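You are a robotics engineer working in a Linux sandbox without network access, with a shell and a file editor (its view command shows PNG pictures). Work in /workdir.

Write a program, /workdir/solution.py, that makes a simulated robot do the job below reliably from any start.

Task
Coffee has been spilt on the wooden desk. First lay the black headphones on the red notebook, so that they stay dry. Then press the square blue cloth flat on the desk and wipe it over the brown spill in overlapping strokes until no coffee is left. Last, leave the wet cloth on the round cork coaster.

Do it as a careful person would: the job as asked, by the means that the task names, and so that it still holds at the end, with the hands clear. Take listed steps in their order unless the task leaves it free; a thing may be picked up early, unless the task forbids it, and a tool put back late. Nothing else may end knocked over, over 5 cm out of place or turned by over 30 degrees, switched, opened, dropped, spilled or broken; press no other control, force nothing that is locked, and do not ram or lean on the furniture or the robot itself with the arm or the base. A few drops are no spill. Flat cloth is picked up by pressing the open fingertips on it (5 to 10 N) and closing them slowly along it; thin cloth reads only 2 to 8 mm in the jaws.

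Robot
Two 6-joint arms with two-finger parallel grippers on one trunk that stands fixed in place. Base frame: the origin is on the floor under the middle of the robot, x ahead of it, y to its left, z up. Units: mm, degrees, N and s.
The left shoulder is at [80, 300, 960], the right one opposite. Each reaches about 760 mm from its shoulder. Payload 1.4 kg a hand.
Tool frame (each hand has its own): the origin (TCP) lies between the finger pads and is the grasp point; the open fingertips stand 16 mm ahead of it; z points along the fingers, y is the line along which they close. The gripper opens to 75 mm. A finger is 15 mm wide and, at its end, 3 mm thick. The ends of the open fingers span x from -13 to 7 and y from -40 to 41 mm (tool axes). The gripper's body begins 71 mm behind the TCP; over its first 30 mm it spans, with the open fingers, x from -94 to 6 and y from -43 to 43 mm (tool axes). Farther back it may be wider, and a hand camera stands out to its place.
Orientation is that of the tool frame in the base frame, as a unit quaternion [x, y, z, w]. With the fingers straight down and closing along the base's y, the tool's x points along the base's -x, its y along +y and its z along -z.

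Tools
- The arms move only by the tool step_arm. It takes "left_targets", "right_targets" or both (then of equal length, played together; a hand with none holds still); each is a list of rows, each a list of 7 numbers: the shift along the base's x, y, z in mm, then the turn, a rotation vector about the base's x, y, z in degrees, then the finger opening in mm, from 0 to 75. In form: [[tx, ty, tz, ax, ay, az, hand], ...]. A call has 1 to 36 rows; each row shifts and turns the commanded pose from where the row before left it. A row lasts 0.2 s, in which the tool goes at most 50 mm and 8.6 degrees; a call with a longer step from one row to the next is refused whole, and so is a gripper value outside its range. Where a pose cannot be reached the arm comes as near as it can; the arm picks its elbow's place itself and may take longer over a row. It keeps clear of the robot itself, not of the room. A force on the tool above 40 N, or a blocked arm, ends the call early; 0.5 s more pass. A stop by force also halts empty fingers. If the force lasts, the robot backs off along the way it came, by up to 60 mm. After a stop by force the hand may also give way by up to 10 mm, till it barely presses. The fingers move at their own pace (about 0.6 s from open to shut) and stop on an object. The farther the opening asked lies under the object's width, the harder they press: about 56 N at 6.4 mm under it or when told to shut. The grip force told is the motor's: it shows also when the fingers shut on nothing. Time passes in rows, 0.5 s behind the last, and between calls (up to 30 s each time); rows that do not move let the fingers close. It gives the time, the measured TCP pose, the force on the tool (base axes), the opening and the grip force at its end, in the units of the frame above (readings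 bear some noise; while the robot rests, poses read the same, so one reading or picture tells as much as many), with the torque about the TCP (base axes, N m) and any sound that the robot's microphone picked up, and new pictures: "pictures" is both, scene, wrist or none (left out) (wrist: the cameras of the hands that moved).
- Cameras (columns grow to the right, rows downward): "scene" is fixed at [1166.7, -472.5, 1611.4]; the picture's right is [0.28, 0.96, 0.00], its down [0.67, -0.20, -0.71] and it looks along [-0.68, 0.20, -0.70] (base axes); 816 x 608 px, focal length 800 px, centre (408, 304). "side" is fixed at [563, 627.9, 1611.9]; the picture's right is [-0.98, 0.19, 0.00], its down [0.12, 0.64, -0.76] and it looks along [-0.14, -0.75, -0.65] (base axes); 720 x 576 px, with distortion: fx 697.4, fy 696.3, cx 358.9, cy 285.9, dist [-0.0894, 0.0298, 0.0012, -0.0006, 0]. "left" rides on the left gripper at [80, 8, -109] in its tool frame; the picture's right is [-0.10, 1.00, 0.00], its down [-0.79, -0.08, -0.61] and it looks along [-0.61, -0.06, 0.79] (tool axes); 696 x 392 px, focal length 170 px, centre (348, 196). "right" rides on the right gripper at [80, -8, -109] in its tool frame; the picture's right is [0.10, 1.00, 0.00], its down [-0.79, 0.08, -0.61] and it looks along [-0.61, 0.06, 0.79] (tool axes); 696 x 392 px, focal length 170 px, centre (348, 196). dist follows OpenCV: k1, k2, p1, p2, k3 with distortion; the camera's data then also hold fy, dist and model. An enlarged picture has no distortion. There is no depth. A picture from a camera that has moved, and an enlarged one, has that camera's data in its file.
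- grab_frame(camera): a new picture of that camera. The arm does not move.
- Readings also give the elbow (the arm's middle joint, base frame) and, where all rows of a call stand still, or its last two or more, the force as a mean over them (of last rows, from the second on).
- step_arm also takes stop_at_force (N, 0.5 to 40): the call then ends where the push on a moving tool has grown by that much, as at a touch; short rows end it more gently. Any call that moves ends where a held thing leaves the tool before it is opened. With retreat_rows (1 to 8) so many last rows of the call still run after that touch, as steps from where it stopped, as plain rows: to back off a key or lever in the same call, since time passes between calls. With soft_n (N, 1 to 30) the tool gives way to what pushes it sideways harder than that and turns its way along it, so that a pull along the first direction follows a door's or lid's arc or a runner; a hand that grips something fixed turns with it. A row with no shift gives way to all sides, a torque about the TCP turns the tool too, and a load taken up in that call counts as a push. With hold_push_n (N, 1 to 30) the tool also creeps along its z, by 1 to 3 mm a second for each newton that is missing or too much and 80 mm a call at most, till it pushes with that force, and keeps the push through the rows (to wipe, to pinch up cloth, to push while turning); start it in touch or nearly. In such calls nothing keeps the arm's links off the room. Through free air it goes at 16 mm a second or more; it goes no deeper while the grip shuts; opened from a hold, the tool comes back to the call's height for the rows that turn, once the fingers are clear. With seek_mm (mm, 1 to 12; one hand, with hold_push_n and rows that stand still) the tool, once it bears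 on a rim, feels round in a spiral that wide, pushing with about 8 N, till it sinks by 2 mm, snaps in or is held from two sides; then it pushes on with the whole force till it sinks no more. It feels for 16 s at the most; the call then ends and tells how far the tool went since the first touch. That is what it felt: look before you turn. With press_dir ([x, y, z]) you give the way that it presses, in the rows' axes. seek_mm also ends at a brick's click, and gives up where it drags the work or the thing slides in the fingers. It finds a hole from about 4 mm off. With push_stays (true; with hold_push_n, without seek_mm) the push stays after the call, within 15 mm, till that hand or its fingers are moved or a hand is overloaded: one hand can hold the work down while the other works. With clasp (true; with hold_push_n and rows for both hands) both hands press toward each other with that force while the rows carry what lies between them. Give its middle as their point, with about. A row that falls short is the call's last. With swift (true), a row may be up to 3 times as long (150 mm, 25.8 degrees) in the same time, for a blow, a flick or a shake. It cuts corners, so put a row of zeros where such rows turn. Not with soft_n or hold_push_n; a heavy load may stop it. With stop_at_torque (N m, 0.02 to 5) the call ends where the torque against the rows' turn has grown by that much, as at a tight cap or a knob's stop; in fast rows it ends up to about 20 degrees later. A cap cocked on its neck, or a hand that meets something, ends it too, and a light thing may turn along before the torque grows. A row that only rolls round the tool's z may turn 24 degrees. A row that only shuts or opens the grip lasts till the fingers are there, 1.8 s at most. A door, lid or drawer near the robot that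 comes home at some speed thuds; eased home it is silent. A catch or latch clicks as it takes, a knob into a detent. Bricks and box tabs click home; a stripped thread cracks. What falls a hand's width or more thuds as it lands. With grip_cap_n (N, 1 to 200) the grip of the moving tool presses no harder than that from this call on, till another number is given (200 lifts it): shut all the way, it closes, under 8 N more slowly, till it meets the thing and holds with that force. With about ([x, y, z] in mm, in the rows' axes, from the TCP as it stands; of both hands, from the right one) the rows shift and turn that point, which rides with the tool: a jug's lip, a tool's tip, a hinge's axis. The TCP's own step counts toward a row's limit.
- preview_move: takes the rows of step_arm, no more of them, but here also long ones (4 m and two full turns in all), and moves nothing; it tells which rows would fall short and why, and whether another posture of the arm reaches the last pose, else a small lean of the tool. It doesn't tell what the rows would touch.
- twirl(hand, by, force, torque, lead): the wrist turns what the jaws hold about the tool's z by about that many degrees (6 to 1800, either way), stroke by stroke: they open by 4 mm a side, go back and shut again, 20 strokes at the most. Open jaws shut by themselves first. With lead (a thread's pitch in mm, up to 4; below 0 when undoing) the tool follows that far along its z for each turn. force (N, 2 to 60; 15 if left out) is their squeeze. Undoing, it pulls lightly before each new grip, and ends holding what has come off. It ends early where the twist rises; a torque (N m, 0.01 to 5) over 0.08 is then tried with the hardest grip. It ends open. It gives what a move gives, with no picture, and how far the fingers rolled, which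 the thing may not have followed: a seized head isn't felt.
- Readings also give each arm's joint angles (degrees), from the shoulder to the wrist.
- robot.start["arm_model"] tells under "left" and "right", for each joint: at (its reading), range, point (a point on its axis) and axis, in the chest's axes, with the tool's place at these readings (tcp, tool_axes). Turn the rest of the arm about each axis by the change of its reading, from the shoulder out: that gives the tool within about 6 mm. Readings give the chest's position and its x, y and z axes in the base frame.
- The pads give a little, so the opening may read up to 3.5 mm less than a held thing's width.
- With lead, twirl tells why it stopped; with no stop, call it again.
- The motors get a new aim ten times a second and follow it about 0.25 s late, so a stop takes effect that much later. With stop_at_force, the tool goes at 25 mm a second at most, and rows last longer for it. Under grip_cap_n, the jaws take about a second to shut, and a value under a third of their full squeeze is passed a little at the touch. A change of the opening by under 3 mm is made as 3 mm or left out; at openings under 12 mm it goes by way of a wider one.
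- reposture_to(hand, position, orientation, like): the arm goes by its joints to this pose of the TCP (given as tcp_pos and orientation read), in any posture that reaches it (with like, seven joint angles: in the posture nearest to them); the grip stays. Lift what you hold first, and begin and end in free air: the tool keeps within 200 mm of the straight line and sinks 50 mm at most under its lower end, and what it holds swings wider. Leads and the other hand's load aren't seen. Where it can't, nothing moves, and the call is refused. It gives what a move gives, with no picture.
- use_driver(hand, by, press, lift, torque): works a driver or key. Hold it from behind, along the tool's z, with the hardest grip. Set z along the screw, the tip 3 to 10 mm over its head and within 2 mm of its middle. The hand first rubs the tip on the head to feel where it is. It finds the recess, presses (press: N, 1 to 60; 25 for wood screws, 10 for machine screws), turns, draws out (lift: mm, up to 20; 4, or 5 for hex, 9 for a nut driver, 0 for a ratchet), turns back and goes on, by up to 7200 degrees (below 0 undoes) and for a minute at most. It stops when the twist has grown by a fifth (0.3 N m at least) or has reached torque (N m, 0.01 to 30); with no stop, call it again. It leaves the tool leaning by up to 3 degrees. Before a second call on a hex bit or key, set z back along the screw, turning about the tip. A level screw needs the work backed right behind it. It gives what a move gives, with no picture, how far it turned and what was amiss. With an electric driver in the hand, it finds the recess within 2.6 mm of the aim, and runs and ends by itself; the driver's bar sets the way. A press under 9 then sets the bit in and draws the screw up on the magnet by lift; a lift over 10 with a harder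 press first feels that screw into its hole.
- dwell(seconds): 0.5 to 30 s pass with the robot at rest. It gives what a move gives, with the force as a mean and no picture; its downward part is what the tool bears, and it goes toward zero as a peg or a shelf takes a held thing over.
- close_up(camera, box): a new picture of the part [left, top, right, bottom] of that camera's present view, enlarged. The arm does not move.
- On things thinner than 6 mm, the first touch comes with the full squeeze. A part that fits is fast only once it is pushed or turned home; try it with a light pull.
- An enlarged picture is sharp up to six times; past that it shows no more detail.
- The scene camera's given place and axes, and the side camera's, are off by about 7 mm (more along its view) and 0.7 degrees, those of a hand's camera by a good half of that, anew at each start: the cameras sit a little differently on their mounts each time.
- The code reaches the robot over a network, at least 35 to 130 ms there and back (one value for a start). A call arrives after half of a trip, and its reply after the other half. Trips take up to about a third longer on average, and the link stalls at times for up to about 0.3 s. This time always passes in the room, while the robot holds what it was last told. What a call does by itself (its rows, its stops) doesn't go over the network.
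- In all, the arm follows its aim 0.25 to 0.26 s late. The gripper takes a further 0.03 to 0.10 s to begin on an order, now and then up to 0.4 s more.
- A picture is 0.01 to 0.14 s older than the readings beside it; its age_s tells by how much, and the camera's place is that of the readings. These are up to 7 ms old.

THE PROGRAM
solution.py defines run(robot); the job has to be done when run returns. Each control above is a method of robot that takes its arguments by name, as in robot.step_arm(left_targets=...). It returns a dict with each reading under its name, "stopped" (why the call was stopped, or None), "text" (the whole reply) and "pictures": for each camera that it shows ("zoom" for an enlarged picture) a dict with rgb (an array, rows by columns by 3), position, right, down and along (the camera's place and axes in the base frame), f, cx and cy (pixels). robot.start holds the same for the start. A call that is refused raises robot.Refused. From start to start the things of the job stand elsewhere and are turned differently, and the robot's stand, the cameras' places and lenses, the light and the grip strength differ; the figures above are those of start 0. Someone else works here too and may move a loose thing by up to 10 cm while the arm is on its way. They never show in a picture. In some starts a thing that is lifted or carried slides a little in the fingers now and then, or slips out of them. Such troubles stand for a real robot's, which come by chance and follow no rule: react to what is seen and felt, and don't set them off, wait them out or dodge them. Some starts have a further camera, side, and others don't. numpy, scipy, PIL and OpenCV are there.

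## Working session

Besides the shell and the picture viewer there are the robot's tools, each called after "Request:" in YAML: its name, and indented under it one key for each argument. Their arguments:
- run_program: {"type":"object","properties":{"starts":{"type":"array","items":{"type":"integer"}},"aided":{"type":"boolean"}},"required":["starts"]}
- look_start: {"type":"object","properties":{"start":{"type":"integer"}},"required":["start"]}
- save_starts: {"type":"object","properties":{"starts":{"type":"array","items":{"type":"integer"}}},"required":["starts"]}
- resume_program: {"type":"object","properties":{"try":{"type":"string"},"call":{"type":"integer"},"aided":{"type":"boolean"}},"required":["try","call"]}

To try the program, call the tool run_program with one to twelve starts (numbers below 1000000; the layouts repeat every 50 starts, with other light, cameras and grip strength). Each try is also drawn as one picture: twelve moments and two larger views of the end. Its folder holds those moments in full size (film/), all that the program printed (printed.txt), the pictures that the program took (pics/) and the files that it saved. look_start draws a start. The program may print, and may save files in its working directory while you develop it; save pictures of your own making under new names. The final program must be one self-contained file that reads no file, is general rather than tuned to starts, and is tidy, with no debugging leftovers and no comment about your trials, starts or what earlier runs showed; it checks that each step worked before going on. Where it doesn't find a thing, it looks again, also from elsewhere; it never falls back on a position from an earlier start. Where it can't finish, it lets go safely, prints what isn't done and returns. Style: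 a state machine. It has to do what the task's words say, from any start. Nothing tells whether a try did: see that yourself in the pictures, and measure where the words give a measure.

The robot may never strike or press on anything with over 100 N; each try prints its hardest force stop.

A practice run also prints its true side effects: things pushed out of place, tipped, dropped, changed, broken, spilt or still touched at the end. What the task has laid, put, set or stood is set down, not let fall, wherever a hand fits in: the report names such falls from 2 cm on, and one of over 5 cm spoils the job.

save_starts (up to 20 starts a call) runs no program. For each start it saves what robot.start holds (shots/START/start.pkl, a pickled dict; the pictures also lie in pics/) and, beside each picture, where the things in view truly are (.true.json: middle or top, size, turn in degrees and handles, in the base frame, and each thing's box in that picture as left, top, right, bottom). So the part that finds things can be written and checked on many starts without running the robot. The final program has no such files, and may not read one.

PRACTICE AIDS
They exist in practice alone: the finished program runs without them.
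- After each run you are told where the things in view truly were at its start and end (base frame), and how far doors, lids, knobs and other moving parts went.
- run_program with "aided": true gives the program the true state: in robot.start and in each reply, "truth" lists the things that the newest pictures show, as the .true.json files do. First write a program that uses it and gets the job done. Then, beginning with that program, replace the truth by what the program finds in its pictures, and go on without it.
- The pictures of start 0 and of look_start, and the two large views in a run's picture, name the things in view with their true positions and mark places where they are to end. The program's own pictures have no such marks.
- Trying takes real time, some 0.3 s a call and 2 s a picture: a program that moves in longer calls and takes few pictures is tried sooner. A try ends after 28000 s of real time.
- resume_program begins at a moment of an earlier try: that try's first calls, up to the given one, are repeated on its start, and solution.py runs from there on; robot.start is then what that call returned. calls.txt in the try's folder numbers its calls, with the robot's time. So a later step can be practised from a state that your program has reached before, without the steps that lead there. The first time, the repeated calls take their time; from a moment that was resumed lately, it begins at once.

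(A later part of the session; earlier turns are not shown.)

View /workdir/out/a.png

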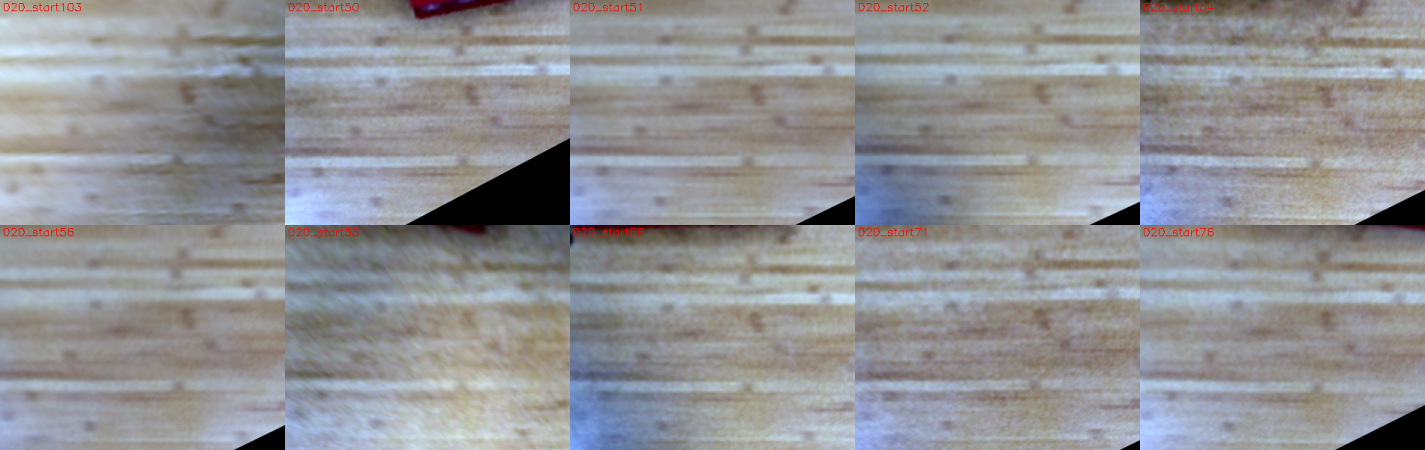

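```bash
cd /workdir; wc -l src/*; cat src/e_job.py
```

```text
  229 src/a_head.py
   71 src/b_reg.py
  159 src/c_find.py
  158 src/d_arm.py
  480 src/e_job.py
   77 src/z_debug.py
 1174 total


# ---------------------------------------------------------------- the job

class Unfinished(Exception):
    """The job cannot be taken further."""


LEFT_WAY = (np.array([290.0, 310.0, 995.0]), np.array([180.0, 490.0, 995.0]))
RIGHT_REST = (np.array([190.0, -490.0, 1000.0]), fingers_down(0))
LOOKOUTS = (
    (np.array([360.0, -460.0, 1050.0]), fingers_down(0, 16, 0)),
    (np.array([440.0, -110.0, 1005.0]), fingers_down(-60, 9, 25)),
    (np.array([330.0, 0.0, 1030.0]), fingers_down(45, 18, 45)),
    (np.array([500.0, -460.0, 1000.0]), fingers_down(70, 12, -20)),
)
SIDES = (90, -90)
BAND_OPENING = 58.0
BAND_GRIP_HEIGHT = 29.0
CARRY_LIFT = 20.0 * UP
CLOTH_OPENING = 50.0
SAG = 0.045
LAY_PUSH = 3.0
PINCH_PUSH = 7.0
WIPE_PUSH = 4.5
TOUCH = DESK + FINGERTIP + 2
HANGING = DESK + 185.0
MOST_VISITS = 6
MOST_WIPES = 4
GOALS = {"headphones": "the headphones are not on the notebook",
         "coffee": "the coffee is not wiped up",
         "cloth": "the cloth is not on the coaster"}


@dataclass
class Grip:
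    """A pose of the hand at the crown of the headphones' band."""
    position: np.ndarray
    tool: np.ndarray
    tilt: float
    side: float
    heading: float

    def hover(self):
        return self.position - 90 * self.tool[:, 2]


class Job:
    """A state machine: each state is a method that does one step and returns the next state."""

    def __init__(self, robot):
        self.robot = robot
        self.arm, self.other = Arm(robot, "right"), Arm(robot, "left")
        self.grain = self.headphones = self.notebook = self.cloth = self.coaster = None
        self.spill = self.coffee = self.grip = None
        self.wipes = 0
        self.to_do = set(GOALS)

    def run(self):
        state, visits = self.survey, {}
        try:
            while state:
                visits[state] = visits.get(state, 0) + 1
                if visits[state] > MOST_VISITS:
                    raise Unfinished(f"the step '{state.__name__}' keeps failing")
                try:
                    state = state()
                except (Blocked, self.robot.Refused) as trouble:
                    print(f"{state.__name__}: {trouble}")
                    state = self.recover
        except Unfinished as reason:
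            print(f"Giving up: {reason}.")
            self.withdraw()
        undone = "; ".join(words for goal, words in GOALS.items() if goal in self.to_do)
        print(f"Not done: {undone}." if undone else "The job is done.")

    def note(self, goal, reached):
        (self.to_do.discard if reached else self.to_do.add)(goal)

    # -- looking

    def scene(self):
        return View(self.robot.grab_frame(camera="scene")["pictures"]["scene"])

    def look(self):
        """A picture from the wrist, placed in the desk frame; it also brings the arm's fix up to date."""
        arm = self.arm
        view = View(self.robot.grab_frame(camera=arm.hand)["pictures"][arm.hand])
        view.hide_gripper(arm.read_tcp, arm.read_tool, arm.gap)
        for guess in (arm.fix, np.zeros(6)):
            fix = self.grain.locate(view, arm.read_tcp, guess)
            if fix is not None:
                arm.fix = fix
                break
        return view.corrected(arm.fix, arm.read_tcp)

    def seek(self, name, finder, views):
        """Finds a thing in the views at hand, or else from one lookout after another."""
        found = finder(views)
        for position, tool in LOOKOUTS:
            if not found and distance(position, self.arm.tcp) > 50:
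                self.arm.travel(position, tool, opening=75.0)
                found = finder([self.scene(), self.look()])
        if not found:
            raise Unfinished(f"the {name} cannot be seen")
        return found

    def floor_under(self, place):
        outside = cv2.pointPolygonTest(self.notebook.points.astype(np.float32), tuple(map(float, place)), False) < 0
        return DESK if outside else NOTEBOOK_TOP

    def spot_headphones(self, views, near=None):
        found = find_headphones(views, DESK + 6, near)
        return found and (find_headphones(views, self.floor_under(found.centre), found.centre) or found)

    def sight_headphones(self, views):
        """Finds the headphones from afar; their heading is unsure from there, so they are taken to face outward."""
        centre = self.seek("headphones", self.spot_headphones, views).centre
        return Found(centre, self.arm.outward(centre))

    # -- states: getting ready

    def survey(self):
        for place in LEFT_WAY:
            self.other.move(place, within=80.0)
        self.arm.go(*RIGHT_REST, within=40.0)
        self.grain = Grain(self.scene())
        self.arm.go(*LOOKOUTS[0], within=40.0)
        views = [self.grain.view, self.look()]
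        self.notebook = self.seek("notebook", find_notebook, views)
        self.spill = self.seek("coffee", find_spill, views)
        self.coffee = self.spill.points
        self.cloth = self.seek("cloth", find_cloth, views)
        self.coaster = self.seek("coaster", find_coaster, views)
        self.headphones = self.sight_headphones(views)
        return self.grasp_headphones

    def recover(self):
        self.let_go()
        if self.headphones is None:
            return self.survey
        return self.check_headphones if "headphones" in self.to_do else self.check_all

    def release(self):
        """Opens the fingers and lifts the hand; held headphones first sink slowly in a weakening grip."""
        arm, squeezes = self.arm, (10, 7, 5) if self.holds_band() else ()
        for squeeze in squeezes:
            arm.set_fingers(0.0, 2, squeeze)
        if arm.opening < 24:
            arm.set_fingers(24.0, 1, min(squeezes, default=200))
        lift = np.clip(DESK + 75 - arm.tcp[2], 0, 35)
        arm.play(arm.rows(lift * UP, opening=max(arm.opening, 45.0), count=6), grip_cap_n=200)
        arm.rise(DESK + 135, pace=13.0)

    def let_go(self):
        """Sets down whatever the fingers hold and releases it."""
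        arm = self.arm
        if self.holds_cloth() and arm.tcp[2] > DESK + 32:
            arm.move(at_height(arm.tcp, DESK + 32), within=40.0, pace=8.0, stop_at_force=12)
        self.release()

    def withdraw(self):
        try:
            self.let_go()
            self.arm.travel(*RIGHT_REST, within=60.0)
        except (Blocked, self.robot.Refused) as trouble:
            print(f"The hand could not be drawn back: {trouble}")

    # -- states: the headphones

    def band_grip(self, centre, heading, side, floor):
        """The most upright grip on the band of headphones that lie so, or None if it is out of reach."""
        crown = at_height(centre + turned(CROWN, heading), floor + BAND_GRIP_HEIGHT)
        yaw, outward = wrapped(heading + side), self.arm.outward(crown)
        tilt = self.arm.least_tilt([crown + 5 * UP, crown + 35 * UP], yaw, outward)
        if tilt is None:
            return None
        return Grip(crown + 0.15 * tilt * UP, fingers_down(yaw, tilt, outward), tilt, side, heading)

    def laying_grip(self, side):
        """The grip that has the headphones on the middle of the notebook, little tilted and little turned."""
        outward = self.arm.outward(self.notebook.centre)
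        grips = [self.band_grip(self.notebook.centre, outward + turn, side, NOTEBOOK_TOP)
                 for turn in (-30, -20, -10, 0, 10, 20)]
        return min(filter(None, grips), default=None,
                   key=lambda grip: grip.tilt + 0.25 * abs(wrapped(grip.heading - self.headphones.heading)))

    def picking_grip(self, sides):
        found = self.headphones
        grips = filter(None, (self.band_grip(found.centre, found.heading, side, self.floor_under(found.centre))
                              for side in sides))
        if len(sides) == 1:
            return next(grips, None)
        pairs = [(pick, lay) for pick in grips if (lay := self.laying_grip(pick.side))]
        return min(pairs, key=lambda pair: pair[0].tilt + 1.5 * pair[1].tilt, default=[None])[0]

    def grasp_headphones(self):
        arm, grip = self.arm, self.picking_grip(SIDES)
        for _ in range(4):
            if grip is None:
                raise Unfinished("the headphones or the notebook are out of reach")
            arm.travel(grip.hover(), grip.tool, opening=BAND_OPENING)
            found = self.spot_headphones([self.look()])
            self.headphones = found or self.sight_headphones([self.scene()])
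            if found and self.headphones_lie_well():
                return self.check_headphones
            grip = self.picking_grip((grip.side if found else -grip.side,)) or self.picking_grip(SIDES)
            if found and grip and np.linalg.norm(grip.hover() - arm.tcp) < 45:
                break
        else:
            return self.check_headphones
        arm.go(grip.position - 45 * grip.tool[:, 2], grip.tool, within=7.0, pace=15.0)
        again = self.spot_headphones([self.look()], self.headphones.centre)
        if again and distance(again.centre, self.headphones.centre) > 18:
            arm.rise(DESK + 120)
            return self.check_headphones
        if arm.move(grip.position, grip.tool, within=5.0, pace=5.0, stop_at_force=16):
            arm.set_fingers(0.0, 12)
            if self.holds_band():
                self.grip = grip
                return self.lay_headphones
        self.let_go()
        return self.check_headphones

    def holds_band(self):
        return self.arm.opening == 0 and 4.0 < self.arm.gap < 20.0

    def held_offset(self, views):
        """How far the middle of the held headphones lies from where a grip square on the crown would have it."""
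        arm, yaw = self.arm, yaw_of(self.arm.tool)
        heading = yaw - self.grip.side
        expected = arm.tcp[:2] - turned(CROWN, heading)
        level = np.r_[rotation_vector(fingers_down(yaw) @ arm.tool.T), 0, 0, DESK + BAND_GRIP_HEIGHT - arm.tcp[2]]
        found = find_headphones([view.corrected(level, arm.tcp) for view in views], DESK, expected)
        if found and abs(wrapped(found.heading - heading)) < 35 and distance(found.centre, expected) < 45:
            return found.centre - expected
        return np.zeros(2)

    def lay_headphones(self):
        arm, grip = self.arm, self.laying_grip(self.grip.side)
        if grip is None:
            raise Blocked("the notebook is out of reach")
        lifted = at_height(self.grip.position, grip.position[2]) + CARRY_LIFT
        carried = arm.move(lifted, self.grip.tool, within=9.0, pace=8.0)
        for _ in range(4):
            carried = carried and arm.move(grip.position + CARRY_LIFT, grip.tool, within=9.0, pace=16.0)
            if not (carried and self.holds_band()):
                return self.recover
            views = [self.look(), self.scene()]
            self.notebook = find_notebook(views, self.notebook.centre) or self.notebook
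            aim = self.notebook.centre - self.held_offset(views)
            grip = self.band_grip(aim, grip.heading, grip.side, NOTEBOOK_TOP) or self.laying_grip(grip.side)
            if grip is None:
                raise Blocked("the notebook is out of reach")
            if distance(grip.position, arm.tcp) < 25:
                break
        arm.move(grip.position + 6 * UP, grip.tool, within=7.0, pace=5.0)
        arm.play(arm.rows(count=12), hold_push_n=LAY_PUSH, **arm.PRESS)
        self.release()
        return self.check_headphones

    def headphones_lie_well(self, slack=0.0):
        """Their middle is near the notebook's, and both cups stand on the cover."""
        found, outline = self.headphones, self.notebook.points.astype(np.float32)
        feet = [found.centre + turned(middle, found.heading) for middle, _ in CUPS]
        return distance(found.centre, self.notebook.centre) < 32 + slack and \
            all(cv2.pointPolygonTest(outline, tuple(map(float, foot)), True) > 3 - slack for foot in feet)

    def check_headphones(self):
        views = [self.look(), self.scene()]
        self.notebook = self.seek("notebook", find_notebook, views)
        found = self.spot_headphones(views[:1])
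        self.headphones = found or self.sight_headphones(views)
        self.note("headphones", found and self.headphones_lie_well())
        if "headphones" in self.to_do:
            return self.grasp_headphones
        return self.check_all if self.wipes else self.take_cloth_to_wipe

    # -- states: the cloth

    def pinch_pose(self, place):
        """An orientation for pinching in which both fingertips are equally high once the tilted hand is pressed."""
        reach = [at_height(place, TOUCH - 20), at_height(place, TOUCH + 30)]
        outward = self.arm.outward(place)
        choices = [(tilt + 0.2 * abs(yaw - outward - 40), yaw, tilt) for yaw in outward + np.array([0, 20, 40, 60])
                   if (tilt := self.arm.least_tilt(reach, yaw, yaw)) is not None]
        if not choices:
            raise Unfinished("the cloth is out of reach")
        _, yaw, tilt = min(choices)
        return leaned(fingers_down(yaw, tilt, yaw), SAG * tilt, yaw + 90)

    def pinch_place(self, offset):
        """The place near this offset from the cloth's middle where both open fingers come down on cloth."""
        grid, points = Grid.around(self.cloth.centre, 210.0, 3.0), self.cloth.points
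        covered = np.zeros(grid.x.shape, np.uint8)
        cells = np.clip(np.round((points - grid.low) / grid.step).astype(int), 0, len(covered) - 1)
        covered[tuple(cells.T)] = 1
        depth = cv2.distanceTransform(grid.morph(covered, cv2.MORPH_CLOSE, 6).astype(np.uint8), cv2.DIST_L2, 3) * 3
        return grid.peak(5 * np.minimum(depth, 48) - grid.distance_from(self.cloth.centre + offset))[0]

    def pinch_cloth(self, offset):
        """Presses the open fingertips on the cloth and closes them along it; True if they hold it."""
        arm = self.arm
        place = self.pinch_place(offset)
        for _ in range(4):
            tool = self.pinch_pose(place)
            arm.travel(at_height(place, TOUCH) - 110 * tool[:, 2], tool, opening=CLOTH_OPENING)
            self.cloth = self.seek("cloth", find_cloth, [self.look(), self.scene()])
            place = self.pinch_place(offset)
            if distance(place, arm.tcp + 110 * tool[:, 2]) < 35:
                break
        else:
            return False
        tool = self.pinch_pose(place)
        arm.go(at_height(place, TOUCH + 35), tool, within=7.0, pace=20.0)
        self.look()
        arm.move(at_height(place, TOUCH + 4), tool, within=6.0, pace=8.0)
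        arm.play(arm.rows(count=6), hold_push_n=PINCH_PUSH, **arm.PRESS)
        arm.set_fingers(0.0, 12, hold_push_n=PINCH_PUSH, **arm.PRESS)
        if self.holds_cloth():
            return True
        self.let_go()
        return False

    def holds_cloth(self):
        return self.arm.opening == 0 and self.arm.gap > 0.8

    def carry_cloth(self, place, height=HANGING, twist=0.0, **options):
        arm, position = self.arm, at_height(place, height)
        tool = arm.eased(position, fingers_down(arm.outward(place) + twist))
        return arm.move(position, tool, **options) and self.holds_cloth()

    def take_cloth_to_wipe(self):
        """Pinches the cloth; unless it lies on the spill's left, where it can be slid, it is lifted there."""
        if not self.pinch_cloth(np.array([35.0, -25.0])):
            return self.take_cloth_to_wipe
        if self.arm.tcp[1] < self.spill.centre[1] - 70:
            start = self.spill.centre + [-40, 110]
            way = ((self.arm.tcp, HANGING), (start, HANGING), (start, TOUCH + 8))
            if not all(self.carry_cloth(place, height, within=15.0, pace=14.0) for place, height in way):
                return self.recover
        return self.wipe

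    def kept_clear(self, place):
        """The place, moved toward the robot till the fingers there are clear of notebook and headphones."""
        outline = self.notebook.points.astype(np.float32)
        band = self.headphones.centre + turned(BAND_CENTRE, self.headphones.heading)
        x, y = map(float, place)
        while cv2.pointPolygonTest(outline, (x, y), True) > -38 or distance((x, y), band) < BAND_RADIUS + 48:
            x -= 2.0
        return np.array([x, y])

    @staticmethod
    def lanes_over(points):
        """The x of overlapping strokes that cover the points."""
        low, high = np.percentile(points[:, 0], [1, 99])
        middle, count = (low + high) / 2, max(2, int(np.ceil((high - low - 27) / 28)) + 1)
        return list(np.linspace(min(low + 12, middle - 12), max(high - 15, middle + 12), count))

    def wipe(self):
        """Three passes of strokes along y; then the cloth is slid aside and left, to bare the desk for a look."""
        arm = self.arm
        self.wipes += 1
        lanes = self.lanes_over(self.coffee) + self.lanes_over(self.spill.points)[::-1] + self.lanes_over(self.coffee)
        stained = np.r_[self.coffee, self.spill.points][:, 1]
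        ends = (stained.min() - 10, stained.max() + 18)
        aside = self.spill.centre + [-15, 205]
        outward = arm.outward(self.spill.centre)
        yaw = np.clip(yaw_of(arm.tool), outward + 20, outward + 70)
        corners = [at_height((max(lanes), y), TOUCH - 20) for y in (ends[0] - 25, ends[1] + 25)]
        tilt = arm.least_tilt(corners + [at_height(aside + [0, 20], TOUCH - 20)], yaw, outward, least=6)
        if tilt is None:
            raise Unfinished("the coffee is out of reach")
        rubber = Rubber(arm, fingers_down(yaw, tilt, outward), self.kept_clear)
        strokes = [(lanes[0], ends[1] + 50)] + [(lane, ends[number % 2]) for number, lane in enumerate(lanes)]
        for number, end in enumerate(strokes + [aside]):
            if not (rubber.rub_to(end) and self.holds_cloth()):
                break
            if number == 0:
                self.look()
        self.let_go()
        return self.check_desk

    def inspect_desk(self):
        """Looks down on the place of the spill, from farther back if it is hidden, and notes the coffee left."""
        for offset, yaw in (((10, 0), 20), ((-40, -30), -20)):
            self.arm.travel(at_height(self.spill.centre + offset, DESK + 150), fingers_down(yaw), opening=75.0)
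            views = [self.look(), self.scene()]
            traces = find_traces(views, self.spill)
            if traces.score > 0.9:
                break
        self.coffee = traces.points if traces.score > 0.9 else self.spill.points
        self.note("coffee", self.coffee is None)
        self.cloth = self.seek("cloth", find_cloth, views)
        return views

    def check_desk(self):
        views = self.inspect_desk()
        if "coffee" in self.to_do and self.wipes < MOST_WIPES:
            return self.take_cloth_to_wipe
        self.coaster = find_coaster(views) or self.coaster
        return self.put_cloth_away

    def put_cloth_away(self):
        arm = self.arm
        if not self.pinch_cloth(np.zeros(2)):
            return self.put_cloth_away
        lane = min(self.spill.centre[0] - 50, arm.tcp[0])
        way = [(arm.tcp[0] - 30, arm.tcp[1]), (min(lane, self.coaster.centre[0]), self.coaster.centre[1] + 130)]
        if distance(arm.tcp, self.coaster.centre) < 150:
            way = [arm.tcp]
        if not all(self.carry_cloth(place, within=25.0, pace=18.0) for place in way):
            return self.recover
        for _ in range(4):
            self.coaster = find_coaster([self.look(), self.scene()]) or self.coaster
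            if distance(arm.tcp, self.coaster.centre) < 15:
                break
            if not self.carry_cloth(self.coaster.centre, within=8.0, pace=12.0):
                return self.recover
        return self.coil_cloth

    def coil_cloth(self):
        """Lowers the hanging cloth while turning it, so that it winds up in a small heap on the coaster."""
        heights = np.linspace(HANGING, COASTER_TOP + FINGERTIP + 10, 5)
        for height, twist in zip(heights, np.linspace(-70, 90, 5)):
            if not self.carry_cloth(self.coaster.centre, height, twist, within=12.0, pace=6.0):
                return self.recover
        self.release()
        return self.check_all

    def check_all(self):
        near = [self.look(), self.scene()]
        views = self.inspect_desk()
        self.cloth = find_cloth(near, DESK + 18) or self.cloth
        bare = find_coaster(near + views)
        if bare and bare.score > 0.85 and distance(bare.centre, self.cloth.centre) > COASTER_RADIUS:
            self.coaster = bare
        self.note("cloth", distance(self.cloth.centre, self.coaster.centre) < 36)
        self.notebook = find_notebook(views, self.notebook.centre) or self.notebook
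        self.headphones = self.spot_headphones(views, self.notebook.centre) or self.headphones
        self.note("headphones", self.headphones_lie_well(slack=15.0))
        if "headphones" in self.to_do:
            return self.grasp_headphones
        if "coffee" in self.to_do and self.wipes < MOST_WIPES:
            return self.take_cloth_to_wipe
        if "cloth" in self.to_do:
            return self.put_cloth_away
        self.arm.travel(*RIGHT_REST, within=60.0)
        return None


class Rubber:
    """Slides the pressed cloth over the desk, making up for how far friction bends the soft arm."""
    LAG = 18.0

    def __init__(self, arm, tool, kept_clear):
        self.arm, self.kept_clear = arm, kept_clear
        self.turn = rotation_vector(tool @ arm.tool.T)
        self.aim, self.drift = arm.tcp[:2], 12.0

    def rub_to(self, end):
        """One stroke along y in the end's lane; False if it was stopped."""
        arm, start, rows = self.arm, self.arm.tcp[:2], []
        first = self.turn.any()
        lag = np.sign(end[1] - start[1]) * self.LAG
        for part in np.linspace(0, 1, int(abs(end[1] - start[1]) / 10) + 2)[1:]:
            lane = start[0] + (end[0] - start[0]) * (part if first else min(1.0, 4 * part))
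            place = self.kept_clear((lane, start[1] + (end[1] - start[1]) * part))
            aim = place + [-self.drift, lag * min(1.0, 4 * part)]
            rows.append(aim - self.aim)
            self.aim = aim
        rows = [row for shift in rows for row in arm.rows([*shift, 0], self.turn / len(rows), pace=16.0)]
        self.turn = np.zeros(3)
        done = arm.play(rows, hold_push_n=WIPE_PUSH, **arm.PRESS)
        self.drift += 0.6 * (np.clip(arm.tcp[0] - self.aim[0], -15, 50) - self.drift)
        return done and not arm.fell_short


def run(robot):
    Job(robot).run()
```

```bash
cd /workdir; cat src/a_head.py src/d_arm.py; grep -n "TEXT\|STOP" runs/020_start5{2,4,6}/log.txt | cut -c1-400
```

```text
"""Lay the headphones on the notebook, wipe up the coffee, leave the cloth on the coaster.

All places are in the desk frame: the base frame as the fixed scene camera sees it. Each picture of the
wrist camera is matched to the wood grain in the scene camera's picture, which tells where the hand truly is.
Units are mm, degrees and N.
"""
import copy
from dataclasses import dataclass

import cv2
import numpy as np
from scipy.optimize import least_squares

DESK = 820.0
UP = np.array([0.0, 0.0, 1.0])
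FINGERTIP = 16.0

NOTEBOOK_SIZE = (210.0, 155.0)
NOTEBOOK_TOP = DESK + 13.0
COASTER_RADIUS = 50.0
COASTER_TOP = DESK + 6.0

# The headphones, measured from their middle, with x pointing from the band to the cups.
BAND_CENTRE = np.array([-24.0, 0.0])
BAND_RADIUS = 74.0
BAND_HEIGHT = 34.0
CROWN = BAND_CENTRE - [BAND_RADIUS, 0.0]
CUP_HEIGHT = 60.0
CUPS = ((np.array([42.0, 42.0]), (36.0, 15.0)), (np.array([57.0, -10.0]), (36.0, 15.0)))


# ---------------------------------------------------------------- geometry

def rotation(vector):
    return cv2.Rodrigues(np.radians(np.asarray(vector, float)))[0]


def rotation_vector(matrix):
    return np.degrees(cv2.Rodrigues(matrix)[0].ravel())


def from_quaternion(quaternion):
    x, y, z, w = np.asarray(quaternion, float) / np.linalg.norm(quaternion)
    cross = np.array([[0, -z, y], [z, 0, -x], [-y, x, 0]])
    return np.eye(3) + 2 * w * cross + 2 * cross @ cross


def direction(angle):
    return np.array([np.cos(np.radians(angle)), np.sin(np.radians(angle))])


def bearing(vector):
    return float(np.degrees(np.arctan2(vector[1], vector[0])))


def turned(points, angle):
    c, s = direction(angle)
    return np.asarray(points, float) @ np.array([[c, s], [-s, c]])


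def wrapped(angle):
    return (angle + 180.0) % 360.0 - 180.0


def distance(a, b):
    return float(np.linalg.norm(np.asarray(a, float)[:2] - np.asarray(b, float)[:2]))


def at_height(point, z):
    return np.array([point[0], point[1], z], float)


def leaned(tool, tilt, toward):
    """The tool orientation with the fingertips tilted toward a bearing."""
    c, s = direction(toward)
    return rotation([s * tilt, -c * tilt, 0]) @ tool


def fingers_down(yaw, tilt=0.0, toward=0.0):
    return leaned(rotation([0, 0, yaw]) @ np.diag([-1.0, 1.0, -1.0]), tilt, toward)


def yaw_of(tool):
    return bearing(-tool[:, 0])


class Grid:
    """A raster on the desk: rows run along x, columns along y."""

    def __init__(self, low, high, step):
        self.low, self.step = np.array(low[:2], float), step
        self.x, self.y = np.meshgrid(np.arange(low[0], high[0], step), np.arange(low[1], high[1], step),
                                     indexing="ij")

    @classmethod
    def around(cls, centre, half, step):
        centre = np.asarray(centre[:2], float)
        return cls(centre - half, centre + half + step / 2, step)

    def points(self, z):
        return np.stack([self.x, self.y, np.full_like(self.x, z)], -1)

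    def places(self, mask):
        return np.stack([self.x[mask], self.y[mask]], -1)

    def peak(self, values):
        index = np.unravel_index(np.argmax(values), values.shape)
        return self.low + self.step * np.array(index), float(values[index])

    def distance_from(self, point):
        return np.hypot(self.x - point[0], self.y - point[1])

    def blur(self, values, size):
        return cv2.GaussianBlur(np.asarray(values, np.float32), (0, 0), size / self.step)

    def mean_over(self, values, mask, size):
        return self.blur(values * mask, size) / (self.blur(mask, size) + 1e-4)

    def morph(self, mask, operation, radius):
        size = 2 * int(round(radius / self.step)) + 1
        disc = cv2.getStructuringElement(cv2.MORPH_ELLIPSE, (size, size))
        return cv2.morphologyEx(mask.astype(np.uint8), operation, disc) > 0

    def blobs(self, mask, least_area):
        count, labels, stats, _ = cv2.connectedComponentsWithStats(mask.astype(np.uint8))
        areas = stats[:, cv2.CC_STAT_AREA] * self.step ** 2
        return [labels == i for i in sorted(range(1, count), key=lambda i: -areas[i]) if areas[i] >= least_area]


WORK_AREA = ((170.0, -790.0), (870.0, 370.0))


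# ---------------------------------------------------------------- pictures

@dataclass
class Tones:
    """A picture laid on a level plane, as log ratios to the colour of the wood."""
    light: np.ndarray
    red: np.ndarray
    yellow: np.ndarray
    seen: np.ndarray

    @property
    def wood(self):
        return self.seen & (self.light > -0.75) & (np.abs(self.red - self.yellow) < 0.17) & \
            (np.abs(self.red + self.yellow + 0.05) < 0.4)

    @property
    def notebook(self):
        return self.seen & (self.red - self.yellow > 0.3) & (self.red > 0.0) & (self.yellow < -0.1)

    @property
    def cloth(self):
        return self.seen & (self.red < -0.38) & (self.red + self.yellow < -0.85) & (self.light > -1.5)

    @property
    def coffee(self):
        return self.seen & (self.light < -0.5) & (self.red > 0.12) & (self.yellow > -0.05)

    @property
    def black(self):
        """From 0 to 1: how dark and colourless a place is."""
        return self.seen * np.clip((-self.red - self.yellow - 0.08) / 0.35, 0, 1) * \
            np.clip((-self.light - 0.25) / 0.4, 0, 1) * (self.red < 0.03) * ~self.cloth


class View:
    """One picture with its camera."""

    def __init__(self, picture):
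        self.rgb = np.ascontiguousarray(picture["rgb"])
        self.origin = np.array(picture["position"], float)
        self.axes = np.array([picture["right"], picture["down"], picture["along"]], float)
        self.focal = float(picture["f"])
        self.centre = np.array([picture["cx"], picture["cy"]], float)
        self.clear = np.full(self.rgb.shape[:2], 255, np.uint8)
        self.wood_colour = self._wood_colour()

    def _rays(self, stride):
        v, u = np.mgrid[:self.rgb.shape[0]:stride, :self.rgb.shape[1]:stride]
        return np.stack([u - self.centre[0], v - self.centre[1], np.full(u.shape, self.focal)], -1) @ self.axes

    def _wood_colour(self):
        rays = self._rays(4)
        hits = self.origin + rays * ((DESK - self.origin[2]) / np.minimum(rays[..., 2:], -1e-3))
        colour = np.log(self.rgb[::4, ::4] + 4.0)
        red, yellow = colour[..., 0] - colour[..., 1], colour[..., 1] - colour[..., 2]
        warm = (red > 0.05) & (yellow > 0.17) & (yellow > 0.55 * red) & (colour[..., 1] > 3.7)
        on_desk = warm & np.all((hits[..., :2] > WORK_AREA[0]) & (hits[..., :2] < WORK_AREA[1]), -1)
        for mask in (on_desk, warm):
            if mask.sum() > 50:
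                return np.median(colour[mask], 0)
        return np.median(colour.reshape(-1, 3), 0)

    def hide_gripper(self, tcp, tool, opening):
        rays = self._rays(1) @ tool
        self.clear[-rays[..., 0] > 1.45 * rays[..., 2]] = 0
        for side in (-1, 1):
            inner = opening / 2
            finger = np.array([[9, inner - 7, 24], [9, inner + 10, 24], [12, inner + 31, -66], [12, inner - 6, -72],
                               [-45, inner - 7, -60]]) * [1, side, 1]
            outline = cv2.convexHull(self.project(tcp + finger @ tool.T).astype(np.int32))
            cv2.fillConvexPoly(self.clear, outline, 0)
        return self

    def corrected(self, fix, pivot):
        """The same picture with its camera turned about the pivot by fix[:3] and shifted by fix[3:]."""
        view, turn = copy.copy(self), rotation(fix[:3])
        view.origin = pivot + turn @ (self.origin - pivot) + fix[3:]
        view.axes = self.axes @ turn.T
        return view

    def project(self, points):
        local = (np.asarray(points, float) - self.origin) @ self.axes.T
        pixels = self.centre + self.focal * local[..., :2] / np.maximum(local[..., 2:], 1e-3)
        return np.clip(pixels, -1e4, 1e4).astype(np.float32)

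    def tones(self, grid, z=DESK):
        pixels = self.project(grid.points(z)) - 0.5
        colour = cv2.remap(self.rgb, pixels, None, cv2.INTER_LINEAR)
        seen = cv2.remap(self.clear, pixels, None, cv2.INTER_LINEAR) == 255
        ratio = (np.log(colour + 4.0) - self.wood_colour).astype(np.float32)
        return Tones(ratio.mean(2), ratio[..., 0] - ratio[..., 1], ratio[..., 1] - ratio[..., 2], seen)

    def footprint(self, grid):
        """About how many mm of the desk one pixel covers, at each place."""
        offset = grid.points(DESK) - self.origin
        depth = np.maximum(offset @ self.axes[2], 1.0)
        return depth / self.focal * np.sqrt(depth / (self.origin[2] - DESK))


# ---------------------------------------------------------------- the arm

class Blocked(Exception):
    """A move did not get where it should."""


class Chain:
    """The arm's joints, to tell beforehand which poses lie well within reach."""
    ELBOW, LEAST_BEND, MARGIN = 2, 40.0, 7.0

    def __init__(self, start, hand):
        model, chest = start["arm_model"][hand], np.array(start["chest axes"]).T
        real = [i for i, axis in enumerate(model["axis"]) if np.linalg.norm(axis) > 0]
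        self.rest = np.array(model["at"])[real]
        self.limits = np.array(model["range"])[real] + [self.MARGIN, -self.MARGIN]
        self.limits[self.ELBOW, 0] = self.LEAST_BEND
        self.points = np.array(model["point"])[real] @ chest.T + start["chest position"]
        self.axes = np.array(model["axis"])[real] @ chest.T
        self.axes /= np.linalg.norm(self.axes, axis=1, keepdims=True)
        self.tcp = chest @ model["tcp"] + start["chest position"]
        left, _, right = np.linalg.svd(chest @ np.array(model["tool_axes"]).T)
        self.tool = left @ right
        self.shoulder = self.points[0, :2]

    def _forward(self, joints):
        turn, shift, points, axes = np.eye(3), np.zeros(3), [], []
        for point, axis, angle in zip(self.points, self.axes, joints - self.rest):
            points.append(turn @ point + shift)
            axes.append(turn @ axis)
            own = rotation(axis * angle)
            turn, shift = turn @ own, shift + turn @ (point - own @ point)
        return turn @ self.tcp + shift, turn @ self.tool, np.array(points), np.array(axes)

    def reaches(self, position, tool):
        joints = self.rest.copy()
        for _ in range(40):
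            tcp, now, points, axes = self._forward(joints)
            error = np.r_[position - tcp, 200 * np.radians(rotation_vector(tool @ now.T))]
            if np.linalg.norm(error) < 1.0:
                return True
            slope = np.vstack([np.cross(axes, tcp - points).T, 200 * axes.T])
            step = np.degrees(np.linalg.solve(slope.T @ slope + 100 * np.eye(6), slope.T @ error))
            moved = np.clip(joints + step * min(1.0, 25 / np.abs(step).max()), *self.limits.T)
            if np.abs(moved - joints).max() < 0.02:
                break
            joints = moved
        return False


class Arm:
    """One arm, moved in the desk frame; fix is the turn and shift from its readings to that frame."""
    PRESS = {"press_dir": [0, 0, -1]}

    def __init__(self, robot, hand):
        self.robot, self.hand = robot, hand
        self.chain = Chain(robot.start, hand)
        self.reply = robot.start
        self.fix = np.zeros(6)
        self.opening = 75.0

    @property
    def read_tcp(self):
        return np.array(self.reply[f"{self.hand}_tcp_pos"], float)

    @property
    def read_tool(self):
        return from_quaternion(self.reply[f"{self.hand}_orientation"])

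    @property
    def gap(self):
        return float(self.reply[f"{self.hand}_finger_gap"])

    @property
    def tcp(self):
        return self.read_tcp + self.fix[3:]

    @property
    def tool(self):
        return rotation(self.fix[:3]) @ self.read_tool

    @property
    def fell_short(self):
        return "out of reach" in self.reply["text"]

    def outward(self, place):
        return bearing(np.asarray(place[:2]) - self.chain.shoulder)

    def reaches(self, position, tool):
        return self.chain.reaches(position - self.fix[3:], rotation(-self.fix[:3]) @ tool)

    def least_tilt(self, places, yaw, toward, least=0):
        """The least tilt of the fingers with which all the places are reached, or None."""
        return next((tilt for tilt in range(least, 55, 3)
                     if all(self.reaches(place, fingers_down(yaw, tilt, toward)) for place in places)), None)

    def eased(self, position, tool):
        """The orientation with the fingers tilted outward as far as reaching the position needs."""
        leaning = (leaned(tool, tilt, self.outward(position)) for tilt in range(0, 55, 3))
        return next((lean for lean in leaning if self.reaches(position, lean)), tool)

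    def rows(self, shift=(0, 0, 0), turn=(0, 0, 0), opening=None, pace=35.0, count=1):
        """Even rows for a shift and a turn, while the opening goes evenly to the one given."""
        count = max(count, int(np.ceil(max(np.linalg.norm(shift) / pace, np.linalg.norm(turn) / 7.0))))
        openings = np.linspace(self.opening, self.opening if opening is None else opening, count + 1)[1:]
        self.opening = float(openings[-1])
        return [[float(v) for v in (*np.divide(shift, count), *np.divide(turn, count), width)] for width in openings]

    def play(self, rows, **options):
        """Runs the rows; False if something stopped them."""
        for first in range(0, len(rows), 36):
            self.reply = self.robot.step_arm(**{f"{self.hand}_targets": rows[first:first + 36]}, pictures="none",
                                             **options)
            if self.reply["stopped"]:
                return False
            if self.fell_short:
                break
        return True

    def move(self, position, tool=None, within=15.0, **options):
        """A straight move through free air, repeated till the soft arm is there; False if it was stopped."""
        tool = self.tool if tool is None else tool
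        shape = {name: options.pop(name) for name in ("opening", "pace") if name in options}
        for _ in range(4):
            if not self.play(self.rows(position - self.tcp, rotation_vector(tool @ self.tool.T), **shape), **options):
                return False
            miss = np.linalg.norm(position - self.tcp) + np.linalg.norm(rotation_vector(tool @ self.tool.T))
            if miss < within:
                return True
        if miss > within + 15:
            raise Blocked("the arm fell short of its aim")
        return True

    def go(self, position, tool=None, **options):
        if not self.move(np.asarray(position, float), tool, **options):
            raise Blocked(self.reply["stopped"])

    def rise(self, height, **options):
        """Draws the fingers back along themselves till they are at this height."""
        along = self.tool[:, 2]
        if self.tcp[2] < height - 10:
            position = self.tcp + along * (height - self.tcp[2]) / min(along[2], -0.7)
            self.go(position, self.eased(position, self.tool), within=25.0, **options)

    def travel(self, position, tool, **options):
        """Goes over everything on the desk; a wide turn of the wrist is made close to the robot."""
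        if distance(position, self.tcp) > 110:
            self.rise(DESK + 115)
        yaws = [yaw_of(matrix) for matrix in (self.tool, tool)]
        if abs(yaws[0] - yaws[1]) > 100:
            between = at_height(self.chain.shoulder + 400 * direction(self.outward((position + self.tcp) / 2)),
                                DESK + 150)
            self.go(between, self.eased(between, fingers_down(np.mean(yaws))), within=40.0)
        self.go(position, self.eased(position, tool), **options)

    def set_fingers(self, opening, count, squeeze=200, **options):
        return self.play(self.rows(opening=opening, count=count), grip_cap_n=squeeze, **options)
runs/020_start52/log.txt:33:   14 t=23.1 n=12 d=[0, 0, 0] o=0 -> [610, -394, 851] yaw=-92 lean=[19.3, -3.5] F=[1, 0, 1] gap=15.8  STOP stopped in row 9 (right hand): the held thing left the tool; the commanded pose is now the measured one
runs/020_start52/log.txt:34:      TEXT stopped in row 9 (right hand): the held thing left the tool; the commanded pose is now the measured one
runs/020_start54/log.txt:152:   70 t=135.0 n=12 d=[0, 0, 0] o=0 -> [411, 75, 838] yaw=87 lean=[1.7, 16.2] F=[2, 2, 0] gap=4.2 [7.0] STOP stopped in row 11 (right hand): the held thing left the tool; the commanded pose is now the measured one
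runs/020_start54/log.txt:153:      TEXT stopped in row 11 (right hand): the held thing left the tool; the commanded pose is now the measured one
runs/020_start56/log.txt:137:   63 t=130.2 n=12 d=[0, 0, 0] o=0 -> [308, 1, 840] yaw=92 lean=[2.2, -0.3] F=[0, 0, 1] gap=7.6 [7.0] STOP stopped in row 10 (right hand): the held thing left the tool; the commanded pose is now the measured one
runs/020_start56/log.txt:138:      TEXT stopped in row 10 (right hand): the held thing left the tool; the commanded pose is now the measured one
```

```bash
cd /workdir; sed -n 26,50p runs/020_start52/log.txt | cut -c1-220; echo; sed -n 146,166p runs/020_start54/log.txt | cut -c1-220; echo; sed -n 132,150p runs/020_start56/log.txt | cut -c1-220; grep -l "held thing" runs/*/log.txt | wc -l; grep -h "held thing" runs/*/log.txt | grep STOP | cut -c1-120 | head -40
```

```text
   10 t=16.2 n=1 d=[0, -2, 12] o=58 -> [599, -392, 893] yaw=-93 lean=[20.2, -3.5] F=[-4, 1, -2] gap=57.0  
   11 grab_frame ['right']
      fix [1.3, 1.0, 1.8, -14.7, 1.2, -5.2] (65, 84)
      find_headphones: [709.5, -397.5] h=-4 s=0.58
      find_headphones: [712.5, -398.5] h=0 s=0.65
   12 t=19.1 n=9 d=[15, -4, -38] o=58 -> [612, -394, 864] yaw=-92 lean=[21.0, -3.4] F=[-7, 3, -1] gap=57.0 [16] 
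   13 t=20.4 n=3 d=[2, 0, -12] o=58 -> [616, -395, 855] yaw=-93 lean=[21.0, -3.6] F=[-11, 3, 0] gap=57.0 [16] 
   14 t=23.1 n=12 d=[0, 0, 0] o=0 -> [610, -394, 851] yaw=-92 lean=[19.3, -3.5] F=[1, 0, 1] gap=15.8  STOP stopped in row 9 (right hand): the held thing left the tool; the commanded pose is now the measured one
      TEXT stopped in row 9 (right hand): the held thing left the tool; the commanded pose is now the measured one
      TRUE headphones [721.0, -405.0, 862.0] yaw=-96.0 tilt=0 z=[820.0, 903.0]
STATE lay_headphones
   15 t=24.8 n=5 d=[4, 0, 33] o=0 -> [600, -392, 863] yaw=-92 lean=[16.3, -3.1] F=[-9, 3, -5] gap=10.2  
      TRUE headphones [702.0, -404.0, 898.0] yaw=-96.0 tilt=16 z=[829.0, 966.0]
   16 t=26.1 n=4 d=[14, -2, 21] o=0 -> [612, -394, 879] yaw=-92 lean=[19.2, -3.7] F=[-4, 1, -5] gap=10.2  
      TRUE headphones [712.0, -406.0, 917.0] yaw=-96.0 tilt=19 z=[844.0, 990.0]
   17 t=30.1 n=17 d=[-29, 254, 5] o=0 -> [588, -150, 894] yaw=-97 lean=[12.8, 1.3] F=[-6, -3, -4] gap=10.2  
      TRUE headphones [692.0, -178.0, 921.0] yaw=-102.0 tilt=12 z=[855.0, 987.0]
      OTHER rechargeable cell [725.0, 182.0, 831.0] nearest [725.0, 152.0, 831.0]
      OTHER rechargeable cell [725.0, 212.0, 831.0] nearest [725.0, 182.0, 831.0]
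      OTHER rechargeable cell [725.0, 242.0, 831.0] nearest [725.0, 212.0, 831.0]
   18 t=30.8 n=1 d=[-5, 10, -10] o=0 -> [584, -143, 886] yaw=-97 lean=[11.6, 2.9] F=[6, 0, 0] gap=10.2  
      TRUE headphones [688.0, -172.0, 911.0] yaw=-101.0 tilt=11 z=[845.0, 976.0]
   19 grab_frame ['right']
      fix [-0.0, 1.5, 1.5, -14.5, -3.0, -4.8] (87, 93)
   20 grab_frame ['scene']

      fix None (25, 25)
      fix None (9, 12)
   68 t=129.0 n=5 d=[-1, 1, -36] o=50 -> [406, 71, 838] yaw=87 lean=[-0.2, 14.5] F=[-1, -2, 1] gap=49.3  
      TRUE cleaning cloth [412.0, 75.0, 824.0] z=846.0 open=0.79
   69 t=130.7 n=6 d=[0, 0, 0] o=50 -> [407, 71, 837] yaw=87 lean=[0.1, 14.8] F=[6, 6, 8] gap=49.3 [7.0] 
      TRUE cleaning cloth [412.0, 75.0, 824.0] z=845.0 open=0.79
   70 t=135.0 n=12 d=[0, 0, 0] o=0 -> [411, 75, 838] yaw=87 lean=[1.7, 16.2] F=[2, 2, 0] gap=4.2 [7.0] STOP stopped in row 11 (right hand): the held thing left the tool; the commanded pose is now the measured one
      TEXT stopped in row 11 (right hand): the held thing left the tool; the commanded pose is now the measured one
      TRUE cleaning cloth [415.0, 77.0, 826.0] z=846.0 open=0.69
   71 t=137.6 n=10 d=[-30, 0, 167] o=0 -> [382, 75, 993] yaw=51 lean=[16.9, 20.5] F=[1, 0, -1] gap=2.6  
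      TRUE cleaning cloth [385.0, 84.0, 939.0] z=1000.0 open=0.2
   72 t=141.6 n=17 d=[29, -289, 12] o=0 -> [408, -211, 1012] yaw=13 lean=[11.1, 2.1] F=[-6, 0, -5] gap=2.6  
      TRUE cleaning cloth [403.0, -208.0, 960.0] z=1019.0 open=0.2
   73 grab_frame ['right']
      TRUE cleaning cloth [403.0, -207.0, 960.0] z=1019.0 open=0.21
      fix [-1.7, -0.6, 2.2, -4.6, -9.9, 1.5] (191, 226)
   74 grab_frame ['scene']
      TRUE cleaning cloth [402.0, -206.0, 960.0] z=1019.0 open=0.21
      find_coaster: [456.0, -346.0] h=0 s=1.10
   75 t=145.2 n=13 d=[56, -133, -12] o=0 -> [455, -346, 1009] yaw=-6 lean=[13.2, -1.5] F=[-1, 1, 0] gap=2.6  
      TRUE cleaning cloth [457.0, -339.0, 953.0] z=1011.0 open=0.2

   60 grab_frame ['right']
      fix [1.4, -4.3, -3.6, -23.6, 25.0, -2.9] (28, 32)
   61 t=115.3 n=5 d=[-3, -2, -34] o=50 -> [301, 3, 841] yaw=92 lean=[-0.0, 0.2] F=[3, 4, 1] gap=48.9  
      TRUE cleaning cloth [324.0, -11.0, 825.0] z=844.0 open=0.68
   62 t=117.0 n=6 d=[0, 0, 0] o=50 -> [301, 2, 839] yaw=92 lean=[0.1, 0.1] F=[2, 3, 7] gap=48.7 [7.0] 
   63 t=130.2 n=12 d=[0, 0, 0] o=0 -> [308, 1, 840] yaw=92 lean=[2.2, -0.3] F=[0, 0, 1] gap=7.6 [7.0] STOP stopped in row 10 (right hand): the held thing left the tool; the commanded pose is now the measured one
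      TEXT stopped in row 10 (right hand): the held thing left the tool; the commanded pose is now the measured one
      TRUE cleaning cloth [329.0, -11.0, 826.0] z=845.0 open=0.6
   64 t=132.7 n=10 d=[-30, 0, 165] o=0 -> [278, 3, 995] yaw=55 lean=[7.2, 11.9] F=[2, 2, 1] gap=2.5  
      TRUE cleaning cloth [293.0, 1.0, 945.0] z=1005.0 open=0.24
   65 t=138.9 n=28 d=[30, -491, 10] o=0 -> [308, -486, 1015] yaw=-38 lean=[11.7, -0.2] F=[-6, 7, -5] gap=2.5  
      TRUE cleaning cloth [335.0, -527.0, 969.0] z=1027.0 open=0.23
   66 grab_frame ['right']
      TRUE cleaning cloth [335.0, -526.0, 969.0] z=1027.0 open=0.23
      fix [-2.6, -3.7, -3.2, -13.9, -1.3, 2.2] (193, 225)
   67 grab_frame ['scene']
      TRUE cleaning cloth [337.0, -527.0, 969.0] z=1027.0 open=0.23
      find_coaster: [308.0, -616.0] h=0 s=1.07
   68 t=141.8 n=9 d=[-9, -104, -15] o=0 -> [310, -614, 1006] yaw=-52 lean=[9.6, -10.5] F=[-2, 3, -2] gap=2.7  
15
   71 t=132.7 n=12 d=[0, 0, 0] o=0 -> [363, 82, 840] yaw=91 lean=[1.4, 6.6] F=[2, 1, 1] gap=5.3 [7.0] STOP stopped in ro
   21 t=30.9 n=19 d=[-11, 293, 5] o=0 -> [642, -323, 904] yaw=-90 lean=[24.3, -2.1] F=[-1, -1, 0] gap=0.0  STOP stopped 
   16 t=26.1 n=16 d=[-79, 230, -1] o=0 -> [566, -347, 909] yaw=89 lean=[10.7, -2.7] F=[0, 1, 0] gap=0.0  STOP stopped in
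   64 t=120.0 n=12 d=[0, 0, 0] o=0 -> [354, 11, 836] yaw=86 lean=[0.3, 0.3] F=[1, 0, 1] gap=4.7 [7.0] STOP stopped in ro
   40 t=58.7 n=12 d=[0, 0, 0] o=0 -> [363, 112, 843] yaw=93 lean=[0.0, 16.7] F=[1, 1, 0] gap=4.8 [7.0] STOP stopped in r
   66 t=130.4 n=12 d=[0, 0, 0] o=0 -> [314, 96, 843] yaw=97 lean=[1.2, 3.8] F=[0, 0, 0] gap=3.6 [7.0] STOP stopped in ro
   16 t=26.3 n=12 d=[0, 0, 0] o=0 -> [631, -386, 850] yaw=89 lean=[16.4, -3.2] F=[2, 0, 0] gap=13.4  STOP stopped in row
   73 t=147.2 n=12 d=[0, 0, 0] o=0 -> [353, 37, 846] yaw=89 lean=[0.7, 6.8] F=[2, 2, 1] gap=3.8 [7.0] STOP stopped in ro
   67 t=125.0 n=12 d=[0, 0, 0] o=0 -> [336, 82, 841] yaw=94 lean=[0.3, 6.9] F=[1, 2, 1] gap=4.3 [7.0] STOP stopped in ro
   36 t=57.1 n=12 d=[0, 0, 0] o=0 -> [434, 147, 837] yaw=91 lean=[0.8, 29.4] F=[3, 2, 0] gap=4.2 [7.0] STOP stopped in r
   39 t=63.1 n=12 d=[0, 0, 0] o=0 -> [389, -29, 840] yaw=80 lean=[0.5, 0.3] F=[1, 0, 0] gap=4.7 [7.0] STOP stopped in ro
   65 t=102.7 n=12 d=[0, 0, 0] o=0 -> [427, 19, 839] yaw=80 lean=[1.8, 9.1] F=[1, 0, 0] gap=8.2 [7.0] STOP stopped in ro
  116 t=210.6 n=12 d=[0, 0, 0] o=0 -> [366, -104, 837] yaw=73 lean=[1.4, -0.1] F=[1, 0, 3] gap=8.5 [7.0] STOP stopped in
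   14 t=23.1 n=12 d=[0, 0, 0] o=0 -> [610, -394, 851] yaw=-92 lean=[19.3, -3.5] F=[1, 0, 1] gap=15.8  STOP stopped in ro
   70 t=135.0 n=12 d=[0, 0, 0] o=0 -> [411, 75, 838] yaw=87 lean=[1.7, 16.2] F=[2, 2, 0] gap=4.2 [7.0] STOP stopped in r
   63 t=130.2 n=12 d=[0, 0, 0] o=0 -> [308, 1, 840] yaw=92 lean=[2.2, -0.3] F=[0, 0, 1] gap=7.6 [7.0] STOP stopped in ro
```

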